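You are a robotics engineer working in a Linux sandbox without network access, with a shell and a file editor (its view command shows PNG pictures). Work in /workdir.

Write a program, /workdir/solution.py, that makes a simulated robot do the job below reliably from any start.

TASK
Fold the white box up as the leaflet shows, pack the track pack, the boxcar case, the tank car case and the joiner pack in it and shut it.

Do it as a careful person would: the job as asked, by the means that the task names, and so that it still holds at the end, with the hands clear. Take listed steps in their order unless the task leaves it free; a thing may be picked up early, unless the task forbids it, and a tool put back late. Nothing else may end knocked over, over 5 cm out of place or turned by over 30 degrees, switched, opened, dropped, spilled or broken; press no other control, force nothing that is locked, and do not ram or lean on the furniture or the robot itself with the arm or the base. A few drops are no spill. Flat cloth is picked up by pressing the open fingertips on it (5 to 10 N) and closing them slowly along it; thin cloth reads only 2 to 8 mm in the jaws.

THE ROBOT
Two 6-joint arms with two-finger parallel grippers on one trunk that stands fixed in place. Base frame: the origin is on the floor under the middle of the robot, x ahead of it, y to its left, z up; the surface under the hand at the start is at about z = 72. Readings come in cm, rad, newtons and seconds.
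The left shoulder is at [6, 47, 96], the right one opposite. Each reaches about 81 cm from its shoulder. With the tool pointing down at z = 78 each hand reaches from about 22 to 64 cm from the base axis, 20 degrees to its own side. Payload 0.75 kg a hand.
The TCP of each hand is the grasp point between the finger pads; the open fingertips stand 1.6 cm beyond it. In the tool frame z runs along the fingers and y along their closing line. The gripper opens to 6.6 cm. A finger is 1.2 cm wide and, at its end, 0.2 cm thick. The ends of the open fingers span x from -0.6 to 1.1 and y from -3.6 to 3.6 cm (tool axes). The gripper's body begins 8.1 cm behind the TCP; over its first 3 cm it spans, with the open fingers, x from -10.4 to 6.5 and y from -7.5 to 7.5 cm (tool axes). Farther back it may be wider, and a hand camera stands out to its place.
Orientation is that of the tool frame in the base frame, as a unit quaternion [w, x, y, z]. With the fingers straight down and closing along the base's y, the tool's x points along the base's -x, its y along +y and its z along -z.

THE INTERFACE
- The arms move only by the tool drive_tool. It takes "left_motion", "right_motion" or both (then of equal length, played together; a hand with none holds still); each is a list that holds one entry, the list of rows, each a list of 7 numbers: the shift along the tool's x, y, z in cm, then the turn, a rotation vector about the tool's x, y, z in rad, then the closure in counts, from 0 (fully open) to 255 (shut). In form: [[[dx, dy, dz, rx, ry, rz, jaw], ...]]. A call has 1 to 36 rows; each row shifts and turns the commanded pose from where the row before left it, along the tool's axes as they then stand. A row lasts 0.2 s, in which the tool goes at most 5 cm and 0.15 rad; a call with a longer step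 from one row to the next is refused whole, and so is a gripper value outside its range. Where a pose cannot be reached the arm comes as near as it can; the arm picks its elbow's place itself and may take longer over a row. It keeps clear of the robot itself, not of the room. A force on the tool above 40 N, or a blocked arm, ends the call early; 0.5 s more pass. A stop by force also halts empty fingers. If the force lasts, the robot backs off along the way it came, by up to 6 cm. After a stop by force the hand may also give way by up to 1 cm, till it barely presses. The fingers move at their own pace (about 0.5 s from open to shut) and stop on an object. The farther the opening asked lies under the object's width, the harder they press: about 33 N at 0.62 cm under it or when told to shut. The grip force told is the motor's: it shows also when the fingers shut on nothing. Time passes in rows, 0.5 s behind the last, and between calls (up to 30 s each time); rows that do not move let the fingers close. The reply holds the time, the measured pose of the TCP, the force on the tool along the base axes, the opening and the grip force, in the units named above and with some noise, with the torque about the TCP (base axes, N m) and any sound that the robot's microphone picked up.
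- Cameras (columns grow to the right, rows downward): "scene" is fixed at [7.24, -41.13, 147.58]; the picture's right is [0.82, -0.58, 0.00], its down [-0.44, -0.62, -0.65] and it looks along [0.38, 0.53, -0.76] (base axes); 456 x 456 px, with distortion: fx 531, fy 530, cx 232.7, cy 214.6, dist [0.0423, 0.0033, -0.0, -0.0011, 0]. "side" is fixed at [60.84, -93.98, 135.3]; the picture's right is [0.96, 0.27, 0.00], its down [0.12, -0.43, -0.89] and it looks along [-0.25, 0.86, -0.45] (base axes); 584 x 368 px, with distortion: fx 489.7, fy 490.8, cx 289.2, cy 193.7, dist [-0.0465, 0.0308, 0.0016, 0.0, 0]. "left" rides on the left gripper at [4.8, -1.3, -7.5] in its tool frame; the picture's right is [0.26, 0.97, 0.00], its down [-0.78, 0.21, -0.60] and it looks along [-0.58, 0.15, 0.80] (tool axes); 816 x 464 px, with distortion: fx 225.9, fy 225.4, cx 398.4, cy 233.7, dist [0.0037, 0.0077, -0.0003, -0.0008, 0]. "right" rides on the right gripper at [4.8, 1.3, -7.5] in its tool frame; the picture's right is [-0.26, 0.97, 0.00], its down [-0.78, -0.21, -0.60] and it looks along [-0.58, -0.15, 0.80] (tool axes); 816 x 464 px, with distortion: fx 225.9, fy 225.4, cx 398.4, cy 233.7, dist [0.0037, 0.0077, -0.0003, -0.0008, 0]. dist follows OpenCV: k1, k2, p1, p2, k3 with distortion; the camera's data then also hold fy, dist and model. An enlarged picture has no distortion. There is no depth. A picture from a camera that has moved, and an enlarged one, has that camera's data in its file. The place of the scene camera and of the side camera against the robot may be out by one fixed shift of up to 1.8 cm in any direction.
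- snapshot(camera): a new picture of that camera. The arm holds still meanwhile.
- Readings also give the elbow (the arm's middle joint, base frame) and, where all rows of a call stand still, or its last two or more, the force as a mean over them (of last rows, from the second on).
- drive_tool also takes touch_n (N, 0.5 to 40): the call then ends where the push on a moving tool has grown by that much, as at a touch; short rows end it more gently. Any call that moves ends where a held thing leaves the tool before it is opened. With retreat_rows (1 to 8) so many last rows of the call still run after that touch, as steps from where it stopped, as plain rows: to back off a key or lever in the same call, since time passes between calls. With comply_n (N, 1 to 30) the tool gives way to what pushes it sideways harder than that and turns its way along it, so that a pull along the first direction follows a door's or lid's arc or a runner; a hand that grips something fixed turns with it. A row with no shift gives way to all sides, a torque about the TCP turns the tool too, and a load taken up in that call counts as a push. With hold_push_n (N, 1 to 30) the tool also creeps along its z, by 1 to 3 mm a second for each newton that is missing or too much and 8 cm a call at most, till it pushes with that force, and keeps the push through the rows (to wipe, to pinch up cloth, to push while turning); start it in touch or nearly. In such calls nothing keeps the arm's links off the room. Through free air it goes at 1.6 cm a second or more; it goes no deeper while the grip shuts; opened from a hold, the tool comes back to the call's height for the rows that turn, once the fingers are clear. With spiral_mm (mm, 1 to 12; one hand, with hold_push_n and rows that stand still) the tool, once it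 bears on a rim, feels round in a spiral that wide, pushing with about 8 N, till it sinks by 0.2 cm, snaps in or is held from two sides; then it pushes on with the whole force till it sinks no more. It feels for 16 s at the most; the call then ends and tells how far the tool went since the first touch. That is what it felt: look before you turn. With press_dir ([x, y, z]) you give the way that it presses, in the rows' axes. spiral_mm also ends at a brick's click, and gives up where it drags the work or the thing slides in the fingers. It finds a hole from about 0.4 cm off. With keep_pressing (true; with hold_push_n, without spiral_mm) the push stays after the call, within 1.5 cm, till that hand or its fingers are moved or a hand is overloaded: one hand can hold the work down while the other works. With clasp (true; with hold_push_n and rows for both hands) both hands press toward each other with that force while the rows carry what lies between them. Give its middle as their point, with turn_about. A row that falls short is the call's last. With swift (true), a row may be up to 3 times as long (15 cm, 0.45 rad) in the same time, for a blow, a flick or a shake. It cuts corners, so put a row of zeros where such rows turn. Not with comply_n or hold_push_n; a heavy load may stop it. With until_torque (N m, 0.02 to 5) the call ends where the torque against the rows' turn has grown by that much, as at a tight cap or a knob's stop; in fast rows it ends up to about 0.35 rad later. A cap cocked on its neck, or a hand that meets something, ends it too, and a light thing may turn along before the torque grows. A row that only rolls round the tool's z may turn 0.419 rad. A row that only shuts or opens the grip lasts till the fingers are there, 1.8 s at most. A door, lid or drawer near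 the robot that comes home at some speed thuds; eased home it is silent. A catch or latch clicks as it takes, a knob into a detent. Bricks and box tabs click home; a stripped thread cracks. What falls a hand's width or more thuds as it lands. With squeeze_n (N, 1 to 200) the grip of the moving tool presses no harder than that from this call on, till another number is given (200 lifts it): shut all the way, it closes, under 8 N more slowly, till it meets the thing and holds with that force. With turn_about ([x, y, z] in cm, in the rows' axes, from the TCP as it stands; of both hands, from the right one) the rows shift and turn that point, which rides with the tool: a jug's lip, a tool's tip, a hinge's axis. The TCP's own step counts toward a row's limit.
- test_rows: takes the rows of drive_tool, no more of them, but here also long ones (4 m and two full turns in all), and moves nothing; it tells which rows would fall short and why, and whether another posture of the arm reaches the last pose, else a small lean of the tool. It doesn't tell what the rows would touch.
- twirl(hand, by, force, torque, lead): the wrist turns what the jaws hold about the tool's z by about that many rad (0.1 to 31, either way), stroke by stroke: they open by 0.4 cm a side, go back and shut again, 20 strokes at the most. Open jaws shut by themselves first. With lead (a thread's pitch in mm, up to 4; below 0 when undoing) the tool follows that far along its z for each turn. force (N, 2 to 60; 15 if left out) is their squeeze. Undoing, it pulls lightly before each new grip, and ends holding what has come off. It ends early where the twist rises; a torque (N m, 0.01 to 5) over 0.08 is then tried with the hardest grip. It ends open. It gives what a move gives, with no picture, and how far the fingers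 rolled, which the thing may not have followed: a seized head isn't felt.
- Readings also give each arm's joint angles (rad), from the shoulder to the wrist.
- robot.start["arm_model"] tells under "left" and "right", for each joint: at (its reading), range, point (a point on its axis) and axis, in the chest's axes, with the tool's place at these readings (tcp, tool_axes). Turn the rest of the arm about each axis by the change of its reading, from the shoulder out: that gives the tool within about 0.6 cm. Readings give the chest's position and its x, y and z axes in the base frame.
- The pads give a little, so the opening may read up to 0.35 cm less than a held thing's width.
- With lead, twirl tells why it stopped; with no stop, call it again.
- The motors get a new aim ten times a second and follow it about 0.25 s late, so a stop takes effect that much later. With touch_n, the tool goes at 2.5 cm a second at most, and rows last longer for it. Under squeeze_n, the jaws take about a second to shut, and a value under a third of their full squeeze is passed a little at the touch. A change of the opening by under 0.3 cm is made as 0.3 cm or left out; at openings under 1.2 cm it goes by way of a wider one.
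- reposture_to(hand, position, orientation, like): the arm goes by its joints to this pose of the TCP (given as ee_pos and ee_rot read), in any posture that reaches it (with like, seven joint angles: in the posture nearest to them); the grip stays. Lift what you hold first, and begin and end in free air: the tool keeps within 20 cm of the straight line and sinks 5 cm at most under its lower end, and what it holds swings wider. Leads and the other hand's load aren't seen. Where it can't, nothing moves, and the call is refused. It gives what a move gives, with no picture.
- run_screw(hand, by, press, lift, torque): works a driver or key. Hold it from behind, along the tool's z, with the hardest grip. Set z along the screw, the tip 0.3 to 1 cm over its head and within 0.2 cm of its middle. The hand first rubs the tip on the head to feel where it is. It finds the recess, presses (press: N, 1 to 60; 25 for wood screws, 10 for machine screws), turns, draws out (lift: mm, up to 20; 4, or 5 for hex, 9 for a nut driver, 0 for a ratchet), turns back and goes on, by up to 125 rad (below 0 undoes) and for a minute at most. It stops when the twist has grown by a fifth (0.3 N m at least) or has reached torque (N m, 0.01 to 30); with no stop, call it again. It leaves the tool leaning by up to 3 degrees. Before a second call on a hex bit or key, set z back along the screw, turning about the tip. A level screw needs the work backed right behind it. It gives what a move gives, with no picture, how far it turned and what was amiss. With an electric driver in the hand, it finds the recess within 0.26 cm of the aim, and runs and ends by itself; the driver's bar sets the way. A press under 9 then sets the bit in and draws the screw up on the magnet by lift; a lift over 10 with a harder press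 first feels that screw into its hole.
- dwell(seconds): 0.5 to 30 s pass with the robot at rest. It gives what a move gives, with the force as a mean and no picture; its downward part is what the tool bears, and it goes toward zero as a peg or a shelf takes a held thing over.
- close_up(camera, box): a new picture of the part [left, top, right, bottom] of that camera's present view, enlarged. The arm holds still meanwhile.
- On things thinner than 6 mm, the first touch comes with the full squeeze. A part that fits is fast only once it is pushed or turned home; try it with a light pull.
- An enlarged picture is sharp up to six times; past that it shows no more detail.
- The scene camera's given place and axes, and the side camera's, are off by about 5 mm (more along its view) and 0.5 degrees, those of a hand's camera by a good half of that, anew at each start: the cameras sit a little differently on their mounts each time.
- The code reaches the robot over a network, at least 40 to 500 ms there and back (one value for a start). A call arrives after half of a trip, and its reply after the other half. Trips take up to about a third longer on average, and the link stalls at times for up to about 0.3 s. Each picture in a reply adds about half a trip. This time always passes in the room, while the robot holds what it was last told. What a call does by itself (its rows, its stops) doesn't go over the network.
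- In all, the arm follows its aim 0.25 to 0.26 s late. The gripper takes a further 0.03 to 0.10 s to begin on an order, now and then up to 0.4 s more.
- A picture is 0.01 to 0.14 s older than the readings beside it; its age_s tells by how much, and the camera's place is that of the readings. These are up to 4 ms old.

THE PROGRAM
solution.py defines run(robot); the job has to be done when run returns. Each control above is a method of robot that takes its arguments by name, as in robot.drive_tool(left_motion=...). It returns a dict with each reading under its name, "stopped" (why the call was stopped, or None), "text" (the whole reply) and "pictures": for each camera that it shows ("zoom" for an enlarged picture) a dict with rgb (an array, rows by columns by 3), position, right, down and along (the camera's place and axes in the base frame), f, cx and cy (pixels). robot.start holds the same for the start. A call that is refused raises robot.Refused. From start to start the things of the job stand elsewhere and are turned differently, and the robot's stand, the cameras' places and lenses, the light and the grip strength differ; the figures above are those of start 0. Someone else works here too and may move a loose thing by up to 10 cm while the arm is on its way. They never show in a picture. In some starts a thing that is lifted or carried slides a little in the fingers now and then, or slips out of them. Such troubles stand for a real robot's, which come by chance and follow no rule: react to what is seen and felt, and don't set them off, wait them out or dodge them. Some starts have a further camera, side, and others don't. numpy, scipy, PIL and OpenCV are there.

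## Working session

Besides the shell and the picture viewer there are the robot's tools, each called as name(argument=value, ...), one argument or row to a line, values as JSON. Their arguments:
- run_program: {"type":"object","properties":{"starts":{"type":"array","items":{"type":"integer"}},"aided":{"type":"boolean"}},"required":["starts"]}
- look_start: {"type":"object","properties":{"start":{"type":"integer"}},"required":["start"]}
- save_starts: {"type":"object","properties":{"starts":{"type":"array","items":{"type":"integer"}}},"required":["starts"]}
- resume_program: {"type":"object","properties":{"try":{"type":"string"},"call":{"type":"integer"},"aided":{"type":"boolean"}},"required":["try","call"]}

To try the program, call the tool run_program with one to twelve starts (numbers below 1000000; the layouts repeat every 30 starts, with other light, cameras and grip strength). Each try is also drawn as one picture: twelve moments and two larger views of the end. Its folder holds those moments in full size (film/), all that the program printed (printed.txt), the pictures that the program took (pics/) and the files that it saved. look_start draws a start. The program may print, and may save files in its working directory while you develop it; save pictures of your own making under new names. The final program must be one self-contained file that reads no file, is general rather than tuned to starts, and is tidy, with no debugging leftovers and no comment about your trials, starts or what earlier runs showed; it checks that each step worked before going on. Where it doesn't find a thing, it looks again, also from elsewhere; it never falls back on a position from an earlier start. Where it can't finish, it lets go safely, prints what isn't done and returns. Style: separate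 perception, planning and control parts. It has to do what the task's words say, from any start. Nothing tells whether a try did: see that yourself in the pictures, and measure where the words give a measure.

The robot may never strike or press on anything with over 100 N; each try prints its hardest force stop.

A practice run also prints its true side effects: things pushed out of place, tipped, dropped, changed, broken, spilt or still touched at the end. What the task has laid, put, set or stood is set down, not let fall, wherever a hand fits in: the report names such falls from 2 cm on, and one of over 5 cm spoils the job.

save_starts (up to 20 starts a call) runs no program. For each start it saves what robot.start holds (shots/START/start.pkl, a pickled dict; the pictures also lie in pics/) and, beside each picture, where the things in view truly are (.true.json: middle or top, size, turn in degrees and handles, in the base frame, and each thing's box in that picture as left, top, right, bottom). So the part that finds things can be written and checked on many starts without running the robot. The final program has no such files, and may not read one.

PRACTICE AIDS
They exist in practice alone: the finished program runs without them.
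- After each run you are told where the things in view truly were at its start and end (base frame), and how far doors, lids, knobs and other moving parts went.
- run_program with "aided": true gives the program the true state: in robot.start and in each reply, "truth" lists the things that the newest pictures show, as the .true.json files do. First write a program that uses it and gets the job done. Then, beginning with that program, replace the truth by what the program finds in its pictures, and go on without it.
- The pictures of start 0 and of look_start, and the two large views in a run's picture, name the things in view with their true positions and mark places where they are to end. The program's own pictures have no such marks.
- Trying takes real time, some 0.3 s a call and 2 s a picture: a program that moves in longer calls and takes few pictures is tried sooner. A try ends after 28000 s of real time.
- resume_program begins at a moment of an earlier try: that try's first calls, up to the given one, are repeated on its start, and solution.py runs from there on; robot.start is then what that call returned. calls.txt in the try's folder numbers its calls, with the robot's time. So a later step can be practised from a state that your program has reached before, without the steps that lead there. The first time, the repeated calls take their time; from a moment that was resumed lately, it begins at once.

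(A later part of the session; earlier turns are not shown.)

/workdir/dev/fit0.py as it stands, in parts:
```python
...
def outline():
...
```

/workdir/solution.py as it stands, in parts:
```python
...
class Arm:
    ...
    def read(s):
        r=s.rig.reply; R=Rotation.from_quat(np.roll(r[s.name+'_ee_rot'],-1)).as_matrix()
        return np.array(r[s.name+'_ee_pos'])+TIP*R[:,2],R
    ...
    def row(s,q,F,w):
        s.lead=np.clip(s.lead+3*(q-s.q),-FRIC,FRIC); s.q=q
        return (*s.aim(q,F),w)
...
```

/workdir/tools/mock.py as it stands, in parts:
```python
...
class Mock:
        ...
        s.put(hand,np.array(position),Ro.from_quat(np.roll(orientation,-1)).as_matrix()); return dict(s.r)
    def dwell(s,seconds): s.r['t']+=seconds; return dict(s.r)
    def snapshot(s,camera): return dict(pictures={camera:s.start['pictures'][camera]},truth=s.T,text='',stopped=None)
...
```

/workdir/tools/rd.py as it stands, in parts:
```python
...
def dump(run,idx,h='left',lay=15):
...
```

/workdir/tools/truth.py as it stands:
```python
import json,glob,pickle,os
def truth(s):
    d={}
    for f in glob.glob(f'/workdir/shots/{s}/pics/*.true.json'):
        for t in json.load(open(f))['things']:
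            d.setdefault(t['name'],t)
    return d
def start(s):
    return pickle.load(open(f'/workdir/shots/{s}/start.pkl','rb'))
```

```bash
mkdir -p /workdir/dev/f; cd /workdir/dev/f; cat > a_geometry.py <<'E'
"""Folds the white mailer box, packs the four packs into it and shuts it.

Lengths are in cm, forces in N and the angles of creases in degrees. Points are given in the base frame, but with
z counted from the table top. A hand's pose is that of the point between its fingertips.

Parts: geometry (arms, box), perception (hand cameras), planning (poses, places), control (arms), the job's steps.
"""
import itertools
import re

import cv2
import numpy as np
from scipy import ndimage, signal
from scipy.spatial.transform import Rotation

# ======================================================================================================================
# Geometry
# ======================================================================================================================

X, Y, Z = np.eye(3)
TABLE = 72.0 * Z
TIP = 1.6
OPEN = 6.59
DOWN = np.diag([-1.0, 1.0, -1.0])


class Trouble(Exception):
    """A move or a look did not go as planned."""


def sind(angle):
    return np.sin(np.radians(angle))


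def cosd(angle):
    return np.cos(np.radians(angle))


def unit(v):
    return np.asarray(v, float) / np.linalg.norm(v)


def cross(a, b):
    return np.array([a[1] * b[2] - a[2] * b[1], a[2] * b[0] - a[0] * b[2], a[0] * b[1] - a[1] * b[0]], float)


def rotation(vector):
    return cv2.Rodrigues(np.asarray(vector, float))[0]


def turn(axis, angle):
    return rotation(np.radians(angle) * np.asarray(axis, float))


def rotvec(R):
    return Rotation.from_matrix(R).as_rotvec()


def heading(v):
    return np.degrees(np.arctan2(v[1], v[0]))


def tool(closing, along=-Z):
    """Orientation of a hand whose fingers point along `along` and close along `closing`."""
    z = unit(along)
    y = unit(closing - z * (closing @ z))
    return np.stack([cross(y, z), y, z], 1)


def steps(start, end, size):
    """Values from just after `start` to `end`, at most `size` apart."""
    return np.linspace(start, end, max(1, int(np.ceil(abs(end - start) / size))) + 1)[1:]


def grid(*axes):
    return np.stack(np.meshgrid(*axes, indexing='ij'), -1).reshape(-1, len(axes))


class Kinematics:
    """One arm: waist, shoulder, elbow and a spherical wrist."""

    JOINTS = [0, 1, 3, 4, 5, 6]

    def __init__(self, model, chest):
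        at, points = np.array(model['at'])[self.JOINTS], np.array(model['point'])[self.JOINTS] + chest
        self.range = np.array(model['range'])[self.JOINTS]
        self.shoulder = points[1]
        self.sign = np.sign(model['axis'][0][2])
        self.upper, self.fore = np.linalg.norm(points[2] - points[1]), np.linalg.norm(points[4] - points[2])
        self.hand = np.linalg.norm(np.array(model['tcp']) + chest - points[4]) + TIP
        self.crook = np.arccos((points[2] - points[1])[2] / self.upper) - at[1]
        self.range[2, 0], self.range[4, 0] = self.crook + 0.15, 0.15

    def chain(self, q):
        """The hand's pose, and a point on each joint's axis with that axis."""
        spin = Z * self.sign
        waist = rotation(spin * q[0])
        fore = waist @ rotation(Y * (q[1] + q[2]))
        rolled = fore @ rotation(spin * q[3])
        R = rolled @ rotation(Y * q[4]) @ rotation(spin * q[5])
        elbow = self.shoulder + self.upper * (waist @ rotation(Y * (q[1] + self.crook)))[:, 2]
        wrist = elbow + self.fore * fore[:, 2]
        points = np.array([self.shoulder, self.shoulder, elbow, wrist, wrist, wrist])
        axes = np.array([spin, waist[:, 1], waist[:, 1], fore @ spin, rolled[:, 1], R @ spin])
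        return wrist + self.hand * R[:, 2], R, points, axes

    def forward(self, q):
        return self.chain(q)[:2]

    def inverse(self, p, R):
        """Joint angles with the elbow up, for one pose or a stack of them; nan where out of reach."""
        d = p - self.hand * R[..., 2] - self.shoulder
        r = np.linalg.norm(d, axis=-1)
        azimuth, dip = np.arctan2(d[..., 1], d[..., 0]), np.arccos(d[..., 2] / r)
        with np.errstate(invalid='ignore'):
            up = dip - np.arccos((r * r + self.upper ** 2 - self.fore ** 2) / (2 * r * self.upper))
            fore = dip + np.arccos((r * r + self.fore ** 2 - self.upper ** 2) / (2 * r * self.fore))
        ca, sa, cf, sf = (a[..., None] for a in (np.cos(azimuth), np.sin(azimuth), np.cos(fore), np.sin(fore)))
        out = ca * R[..., 0, :] + sa * R[..., 1, :]
        wx, wy, wz = cf * out - sf * R[..., 2, :], ca * R[..., 1, :] - sa * R[..., 0, :], sf * out + cf * R[..., 2, :]
        return np.stack([self.sign * azimuth, up - self.crook, fore - up + self.crook,
                         self.sign * np.arctan2(wy[..., 2], wx[..., 2]), np.arccos(np.clip(wz[..., 2], -1, 1)),
                         self.sign * np.arctan2(wz[..., 1], -wz[..., 0])], -1)

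    def margin(self, q):
        """How far the joints are from their limits, from the stretched elbow and from the straight wrist."""
        return np.nan_to_num(np.minimum(q - self.range[:, 0], self.range[:, 1] - q).min(-1), nan=-1.0)


def mirror(outline):
    return [(-u, v) for u, v in outline]


def both(half):
    return half + mirror(half)[::-1]


# The blank: u runs across it, v toward the lid. Each panel: its parent, a point on its crease, the way from the
# crease out over the panel, and its outline.
SIDE = [(9.1, -8.22), (14.35, -8.22), (14.35, 8.22), (9.1, 8.22)]
FRONT_EAR = [(9.37, -8.22), (14.2, -8.22), (14.2, -12.3), (13.2, -14.3), (9.37, -14.3)]
BACK_EAR = [(9.37, 8.22), (14.2, 8.22), (14.2, 12.0), (13.2, 13.9), (9.37, 13.9)]
WING = [(8.8, 14.1), (9.8, 14.4), (10.7, 15.0), (12.0, 16.5), (13.45, 19.0), (13.45, 27.85), (8.8, 29.6)]
PANELS = {
    'floor': (None, (0, 0), (1, 0), both([(9.1, -8.45), (9.1, 8.45)])),
    'right side': ('floor', (9.1, 0), (1, 0), SIDE),
    'left side': ('floor', (-9.1, 0), (-1, 0), mirror(SIDE)),
    'right front ear': ('right side', (11.8, -8.22), (0, -1), FRONT_EAR),
    'left front ear': ('left side', (-11.8, -8.22), (0, -1), mirror(FRONT_EAR)),
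    'right back ear': ('right side', (11.8, 8.22), (0, 1), BACK_EAR),
    'left back ear': ('left side', (-11.8, 8.22), (0, 1), mirror(BACK_EAR)),
    'front wall': ('floor', (0, -8.45), (0, -1), both([(9.22, -8.45), (9.22, -13.65)])),
    'wall top': ('front wall', (0, -13.65), (0, -1), both([(8.93, -13.65), (8.93, -14.13)])),
    'inner wall': ('wall top', (0, -14.13), (0, -1),
                   both([(8.9, -14.13), (8.6, -19.28), (6.8, -19.28), (6.6, -19.47), (3.5, -19.47), (3.3, -19.28)])),
    'back wall': ('floor', (0, 8.45), (0, 1), both([(9.22, 8.45), (9.22, 13.69)])),
    'lid': ('back wall', (0, 13.69), (0, 1), both([(8.8, 13.69), (8.8, 30.0)])),
    'right lid wing': ('lid', (8.8, 23), (1, 0), WING),
    'left lid wing': ('lid', (-8.8, 23), (-1, 0), mirror(WING)),
    'lid flap': ('lid', (0, 30.0), (0, 1), both([(8.55, 30.0), (7.3, 34.6)])),
}
HALF_CARD = 0.08


class Box:
    """The box's place (x, y, yaw) and the angle of each crease, all reached by name."""

    def __init__(self, x=0.0, y=0.0, yaw=0.0, state=None):
        self.state = {**dict.fromkeys(PANELS, 0.0), **(state or {}), 'x': x, 'y': y, 'yaw': yaw}
        self.R, self.origin, self.frames = turn(Z, yaw), np.array([x, y, 0.0]), {}

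    def __getitem__(self, name):
        return self.state[name]

    @property
    def place(self):
        return np.array([self['x'], self['y'], self['yaw']])

    def but(self, changes):
        state = {**self.state, **changes}
        return Box(state['x'], state['y'], state['yaw'], state)

    def moved(self, place):
        return Box(*place, self.state)

    def at(self, u, v, z=0.0):
        return self.origin + self.R @ [u, v, z]

    def local(self, points):
        return (points - self.origin) @ self.R

    def frame(self, name):
        """Rotation and shift that take the flat blank's coordinates of a panel to where it is now."""
        if name not in self.frames:
            parent, pivot, out, _ = PANELS[name]
            if parent is None:
                self.frames[name] = self.R, self.at(0, 0, HALF_CARD)
            else:
                (R, t), crease = self.frame(parent), np.array([*pivot, 0.0])
                fold = turn([out[1], -out[0], 0], self[name])
                self.frames[name] = R @ fold, t + R @ (crease - fold @ crease)
        return self.frames[name]

    def on(self, name, u, v, off=0.0):
        """A point of a panel, `off` from its middle plane toward the inside of the box."""
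        R, t = self.frame(name)
        return t + R @ [u, v, off]

    def corners(self):
        return np.array([self.on(name, *point) for name, panel in PANELS.items() for point in panel[3]])


E
cat > d_control.py <<'E'
# ======================================================================================================================
# Control
# ======================================================================================================================

FRICTION = np.array([4.5, 10, 7, 3, 3, 5]) * 1e-3
STIFFNESS = np.array([80.0, 270, 240, 30, 80, 20])
STILL = {}


class Arm:
    """Moves one hand through goals, making up for joint offsets, sag, friction and give.

    A goal is a dict with any of: p and R (pose) or q (joint angles), w (opening), F (force to exert).
    """

    def __init__(self, rig, name):
        self.rig, self.name = rig, name
        self.kin = Kinematics(rig.reply['arm_model'][name], np.round(rig.reply['chest position']) - TABLE)
        self.eye = Eye(self.kin, rig.reply['pictures'][name], *self.reading())
        self.w = OPEN
        self.sync()

    def reading(self):
        R = Rotation.from_quat(np.roll(self.rig.reply[self.name + '_ee_rot'], -1)).as_matrix()
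        return np.array(self.rig.reply[self.name + '_ee_pos']) - TABLE + TIP * R[:, 2], R

    def joints(self):
        return self.kin.inverse(*self.reading()) + self.eye.offsets

    def pose(self):
        return self.kin.forward(self.joints())

    @property
    def width(self):
        return self.rig.reply[self.name + '_grip_width']

    def sync(self):
        """Takes the measured pose as the one aimed at, as the robot does after a stop."""
        self.q, self.command = self.joints(), self.reading()
        self.p, self.R = self.pose()
        self.F, self.lead, self.bias = np.zeros(3), np.zeros(6), np.zeros(6)

    def anchor(self, p):
        """Moves to a point close by with an absolute command, from which the rows' steps count."""
        self.sync()
        self.q, self.p = self.solve(p, self.R), p
        self.command = tip, R = self.aim(self.q, self.F)
        self.rig.call('reposture_to', hand=self.name, position=(tip - TIP * R[:, 2] + TABLE).tolist(),
                      orientation=np.roll(Rotation.from_matrix(R).as_quat(), 1).tolist())

    def solve(self, p, R):
        q = self.kin.inverse(p, R)
        if self.kin.margin(q - self.eye.offsets) < -0.03:
            raise Trouble(f'the {self.name} hand cannot reach {np.round(p, 1)}')
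        return q

    def aim(self, q, force):
        """The pose to command so that the joints truly come to `q` while the fingertips exert `force`."""
        p, R, points, axes = self.kin.chain(q)
        upper, fore, hand = unit(points[2] - points[1]), unit(points[3] - points[2]), R[:, 2]
        levers = np.array([0 * hand, 18 * upper + 6 * fore + 3 * hand, 11 * fore + hand, 7 * hand, 6 * hand, 0 * hand])
        sag = (np.cross(levers, -Z) * axes).sum(1) * 1e-3
        give = np.cross(axes, p - points) @ force / 100 / STIFFNESS
        return self.kin.forward(q - self.eye.offsets - sag + give + self.lead + self.bias)

    def row_count(self, goal, step, swing):
        if 'q' in goal:
            change = np.abs(goal['q'] - self.q)
            return max(change[:3].sum() * 60 / step, change[3:].sum() / swing / 1.5)
        return max(np.linalg.norm(goal.get('p', self.p) - self.p) / step,
                   np.linalg.norm(rotvec(self.R.T @ goal.get('R', self.R))) / swing,
                   np.linalg.norm(goal.get('F', self.F) - self.F) / 10)

    def aims(self, goal, count):
        """The commanded poses and openings that lead to a goal in `count` even steps."""
        p, R = self.kin.forward(goal['q']) if 'q' in goal else (goal.get('p', self.p), goal.get('R', self.R))
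        w, force, twist = goal.get('w', self.w), goal.get('F', self.F), rotvec(self.R.T @ R)
        start, aims = self.q, []
        for t in np.arange(1, count + 1) / count:
            if 'q' in goal:
                q = start + (goal['q'] - start) * t
            else:
                q = self.solve(self.p + (p - self.p) * t, self.R @ rotation(twist * t))
            if np.abs(q - self.q).max() > 1:
                raise Trouble(f'the {self.name} wrist would have to flip')
            self.lead, self.q = np.clip(self.lead + 3 * (q - self.q), -FRICTION, FRICTION), q
            aims.append((*self.aim(q, self.F + (force - self.F) * t), self.w + (w - self.w) * t))
        self.p, self.R, self.w, self.F = p, R, w, force
        return aims

    def encode(self, aims):
        rows = []
        for p, R, w in aims:
            (p0, R0), self.command = self.command, (p, R)
            shift = R0.T @ (p - TIP * R[:, 2] - p0 + TIP * R0[:, 2])
            rows.append(np.r_[shift, rotvec(R0.T @ R), np.clip(255 * (1 - w / OPEN), 0, 255)].tolist())
        return [rows]

    def go(self, *goals, **options):
        self.rig.play(*[{self: goal} for goal in goals], **options)

    def settle(self, rounds=2, tolerance=0.1):
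        """Works off what the joints' friction has left of the way."""
        for _ in range(rounds):
            if np.linalg.norm(self.pose()[0] - self.p) < tolerance:
                return
            error = self.q - self.joints()
            lead = np.sign(error) * FRICTION
            off = np.abs(error) > 1e-3 * np.array([1, 1, 1, 2, 2, 4])
            gain = np.where(np.abs(lead - self.lead) < 0.5 * FRICTION, 0.9, 0.4)
            self.bias, self.lead = self.bias + off * gain * error, np.where(off, lead, self.lead)
            self.go(STILL)

    def travel(self, goal, height=10.0):
        """Goes up to `height`, across by the joints and down to the goal."""
        self.bias = np.zeros(6)
        way = [dict(p=np.r_[self.p[:2], height], F=0 * Z)] if self.p[2] < height - 0.5 else []
        above = np.r_[goal['p'][:2], max(height, goal['p'][2])]
        way.append(dict(q=self.solve(above, goal['R']), w=goal.get('w', self.w)))
        self.go(*way, goal, STILL, STILL, step=4, swing=0.13)

    def look(self):
        return View(self.rig.call('snapshot', camera=self.name)['pictures'][self.name], self.eye, self.width)


class Rig:
    """Both arms, and the line to the robot."""

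    def __init__(self, robot):
        self.robot, self.reply = robot, robot.start
        self.left, self.right = self.arms = Arm(self, 'left'), Arm(self, 'right')
        self.clicks = 0

    def call(self, name, **arguments):
        try:
            reply = getattr(self.robot, name)(**arguments)
        except self.robot.Refused as refusal:
            raise Trouble(str(refusal)) from None
        if 't' in reply:
            self.reply = reply
            self.clicks += ''.join(re.findall('heard.*', reply['text'])).count('click')
        return reply

    def wait(self, seconds):
        self.call('dwell', seconds=seconds)

    def play(self, *stages, step=3.0, swing=0.1, **options):
        """Plays stages, each a dict of arm to goal, with at most `step` cm and `swing` rad a row."""
        aims = {arm: [] for arm in self.arms if any(arm in stage for stage in stages)}
        before = {arm: dict(vars(arm)) for arm in aims}
        try:
            for stage in stages:
                count = max(1, *(int(np.ceil(arm.row_count(stage.get(arm, STILL), step, swing) - 1e-6)) for arm in aims))
                for arm in aims:
                    aims[arm] += arm.aims(stage.get(arm, STILL), count)
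        except Trouble:
            for arm in aims:
                vars(arm).update(before[arm])
            raise
        self.send(aims, options)

    def send(self, aims, options):
        while any(aims.values()):
            aims = self.split(aims)
            reply = self.call('drive_tool', **{arm.name + '_motion': arm.encode(aims[arm][:36]) for arm in aims},
                              **options)
            done = 36
            if reply['stopped'] and 'left the tool' in reply['stopped']:
                done = min(int(re.search(r'row (\d+)', reply['stopped'])[1]), max(map(len, aims.values())) - 1)
                for arm in self.arms:
                    arm.command = arm.reading()
            elif reply['stopped'] or 'out of reach' in reply['text']:
                for arm in self.arms:
                    arm.sync()
                raise Trouble(reply['stopped'] or 'a pose was out of reach')
            aims = {arm: rest[done:] for arm, rest in aims.items()}

    @staticmethod
    def split(aims):
        """Cuts steps that are too long for one row."""
        rows, last = {arm: [] for arm in aims}, {arm: arm.command for arm in aims}
        for targets in zip(*aims.values()):
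            moves = {arm: (p - last[arm][0], rotvec(last[arm][1].T @ R), w) for arm, (p, R, w) in zip(aims, targets)}
            count = 1 + int(max(max(np.linalg.norm(d) / 4.6, np.linalg.norm(r) / 0.145) for d, r, _ in moves.values()))
            for arm, (shift, twist, w) in moves.items():
                p, R = last[arm]
                rows[arm] += [(p + shift * t, R @ rotation(twist * t), w) for t in np.arange(1, count + 1) / count]
                last[arm] = rows[arm][-1][:2]
        return rows


E
cat > b_perception.py <<'E'
# ======================================================================================================================
# Perception
# ======================================================================================================================

class Eye:
    """A hand camera, with what is learnt about its arm: six joint offsets and six values for the camera's mount."""

    def __init__(self, kin, picture, p, R):
        self.kin, self.values = kin, np.zeros(12)
        position, axes = self.told(picture)
        self.mount = R.T @ (position - p), R.T @ axes

    @staticmethod
    def told(picture):
        axes = np.stack([picture['right'], picture['down'], picture['along']], 1)
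        return picture['position'] - TABLE, Rotation.from_matrix(axes).as_matrix()

    @property
    def offsets(self):
        return self.values[:6]

    def readings(self, picture):
        """The joint readings at which a picture was taken."""
        position, axes = self.told(picture)
        R = axes @ self.mount[1].T
        return self.kin.inverse(position - R @ self.mount[0], R)

    def camera(self, readings, values=None):
        values = self.values if values is None else values
        p, R = self.kin.forward(readings + values[:6])
        return p + R @ (self.mount[0] + values[6:9]), R @ rotation(values[9:]) @ self.mount[1]


class View:
    def __init__(self, picture, eye, width):
        self.picture, self.eye, self.width, self.readings = picture, eye, width, eye.readings(picture)


E
cat > ../hook.py <<'E'
import pickle, time
np.set_printoptions(precision=2,suppress=True,linewidth=200)
LOG=[]; TRUTH={}; SEEN={}
def note(r):
    SEEN.clear(); SEEN.update({t['name'].replace('white box ',''):t for t in r.get('truth') or []}); TRUTH.update(SEEN)
_call=Rig.call
def logged(self,name,**k):
    r=_call(self,name,**k); note(r)
    LOG.append(dict(name=name,args=k,reply={a:b for a,b in r.items() if a!='pictures'},pics={c:{**{a:b for a,b in p.items() if a!='rgb'},'png':cv2.imencode('.jpg',p['rgb'],[1,97,cv2.IMWRITE_JPEG_SAMPLING_FACTOR,cv2.IMWRITE_JPEG_SAMPLING_FACTOR_444])[1]} for c,p in r.get('pictures',{}).items()},tag=TAG[0]))
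    return r
TAG=[None]
Rig.call=logged
def save(robot,**more):
    st=dict(robot.start); st['pictures']={c:{a:b for a,b in p.items() if a!='rgb'} for c,p in st.get('pictures',{}).items()}
    pickle.dump(dict(start=st,log=LOG,**more),open('log.pkl','wb'))
def true_box():
    t=TRUTH['white box']; return Box(*t['centre'][:2],t['yaw'],{k:v['now'] for k,v in TRUTH.items() if 'now' in v})
E
cat > ../s1.py <<'E'
def viewpoint(arm,target,distance,tilt,swing,roll):
    R=turn(Z,heading(target-arm.kin.shoulder)+swing)@turn(Y,-tilt)@DOWN@turn(Z,roll)
    return dict(p=target-R@(distance*np.array([-sind(12),0,cosd(12)])+arm.eye.mount[0]),R=R)
HAND=np.array([(0,3.6,0),(0,-3.6,0),(0,7.5,-9.7),(0,-7.5,-9.7),(-10.4,2.5,-9.7),(-10.4,-2.5,-9.7),(-13,0,-14),(6.5,0,-9.7)])
def calib_views(arm,box,vs,n=8):
    far=box.corners()[:,0].max(); c=[]
    for u,v,d,tilt,swing,roll in itertools.product((-5,5),vs,(21,28),(0,20,40),(-35,0,35),(-120,-60,0,60,120)):
        g=viewpoint(arm,box.at(u,v),d,tilt,swing,roll); q=arm.kin.inverse(g['p'],g['R']); P=g['p']+HAND@g['R'].T
        if arm.kin.margin(q)>0.2 and abs(q[3])<1.3 and P[:,2].min()>8 and (P[:,0]-0.3*P[:,2]).max()<max(far,52)-3 and P[:,0].min()>24: c.append((q,g))
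    Q=np.array([q for q,_ in c])*[2,2,2,1,1,0.6]; pick=[int(np.argmin(np.linalg.norm(Q-Q.mean(0),axis=1)))]
    while len(pick)<n: pick.append(int(np.argmax(np.linalg.norm(Q[:,None]-Q[pick],axis=2).min(1))))
    order=[pick.pop(0)]
    while pick: order.append(pick.pop(int(np.argmin(np.linalg.norm(Q[pick]-Q[order[-1]],axis=1)))))
    print(arm.name,len(c),'candidates'); return [c[i][1] for i in order]
def guard(rig,arm):
    out=[]
    for z in (0.5,4,9):
        for tilt,head,roll in itertools.product((0,25,45),(-90,-45,0,45,90),(0,90,180,270)):
            if tilt==0 and head not in(0,45): continue
            R=turn(Z,head)@turn(Y,-tilt)@DOWN@turn(Z,roll); y=15 if arm.name=='left' else -10
            p1,p2=np.array([44,y,z+3.]),np.array([16,y,z+3.])
            if arm.kin.margin(arm.kin.inverse(p1,R))<0.1 or arm.kin.margin(arm.kin.inverse((p1+p2)/2-3*X,R))<0.1: continue
            c=arm.command; rows=arm.encode([(p1+10*Z,R,OPEN),(p1,R,OPEN),(p2,R,OPEN)]); arm.command=c
            try: out.append((p2,R,rig.call('test_rows',**{arm.name+'_motion':rows})['text']))
            except Trouble as e: out.append((p2,R,str(e)))
    return out
def run(robot):
    rig=Rig(robot); note(robot.start); a,b=rig.arms; G=None
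    try:
        for arm in rig.arms: arm.anchor(arm.p+1*Z)
        P=lambda *x: np.array(x,float)
        rig.play({a:dict(q=a.solve(P(36,30,24),DOWN)),b:dict(q=b.solve(P(36,-20,24),DOWN))},{},{},step=4,swing=0.13); TAG[0]='first'
        a.look(); b.look()
        for arm in rig.arms: print(arm.name,arm.pose()[0]-arm.p)
        for ya,yb,r in((25,-22,90),(42,-5,-90)):
            rig.play({a:dict(q=a.solve(P(40,ya,24),turn(Z,-r)@DOWN if r>0 else turn(Z,70)@DOWN)),b:dict(q=b.solve(P(40,yb,24),turn(Z,r)@DOWN if r>0 else turn(Z,-70)@DOWN))},{},{},step=4,swing=0.13); a.look(); b.look()
        box=true_box(); TAG[0]='calib'
        b.travel(dict(p=P(34,-28,24),R=DOWN))
        for g in calib_views(a,box,(-10,4,20)): a.travel(g); a.look()
        a.travel(dict(p=P(36,44,24),R=DOWN))
        for g in calib_views(b,box,(-14,-6,2)): b.travel(g); b.look()
        b.travel(dict(p=P(34,-28,24),R=DOWN))
        if abs(box['x']-40.9)<0.1: a.travel(dict(p=P(40,20,20),R=DOWN)); G=guard(rig,a)
    except Trouble as e: print('TROUBLE',e)
    finally: save(robot,guard=G)
E
cd /workdir; cat > dev/mk2.sh <<'E'
#!/bin/bash
cd /workdir/dev; cat f/[a-z]_*.py "$@" > ../solution.py; cd ..; python3 -c "import runpy; runpy.run_path('solution.py')"
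E
chmod +x dev/mk2.sh; dev/mk2.sh hook.py s1.py
python3 - <<'E'
s=open('/workdir/tools/mock.py').read()
s=s.replace("    def dwell(","    def test_rows(s,**k): return dict(text='')\n    def dwell(")
open('/workdir/tools/mock.py','w').write(s)
E
for s in 0 11 20 14 24; do python3 tools/mock.py $s | tr '\n' ' '; echo; done
```

```text
left [0.22 0.05 0.76] right [-0.    0.24  1.02] left 312 candidates right 116 candidates mock time 158.7 
left [ 0.03 -0.27  0.77] right [ 0.24 -0.03  1.02] left 189 candidates right 12 candidates mock time 118.80000000000001 
left [0.25 0.11 0.76] right [ 0.26 -0.05  1.02] left 348 candidates right 53 candidates mock time 144.8 
left [ 0.1  -0.16  0.77] right [ 0.27 -0.07  1.02] left 142 candidates right 6 candidates mock time 95.9 
left [0.23 0.07 0.77] right [0.25 0.56 0.62] left 257 candidates right 226 candidates mock time 145.9 
```

```bash
cd /workdir; sed -i 's/(21,28),(0,20,40)/(21,28,36),(0,20,40,52)/' dev/s1.py; dev/mk2.sh hook.py s1.py; for s in 11 14; do python3 tools/mock.py $s | tr '\n' ' '; echo; done
```

```text
left [ 0.03 -0.27  0.77] right [ 0.24 -0.03  1.02] left 270 candidates right 46 candidates mock time 139.6 
left [ 0.1  -0.16  0.77] right [ 0.27 -0.07  1.02] left 198 candidates right 45 candidates mock time 127.60000000000002 
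```

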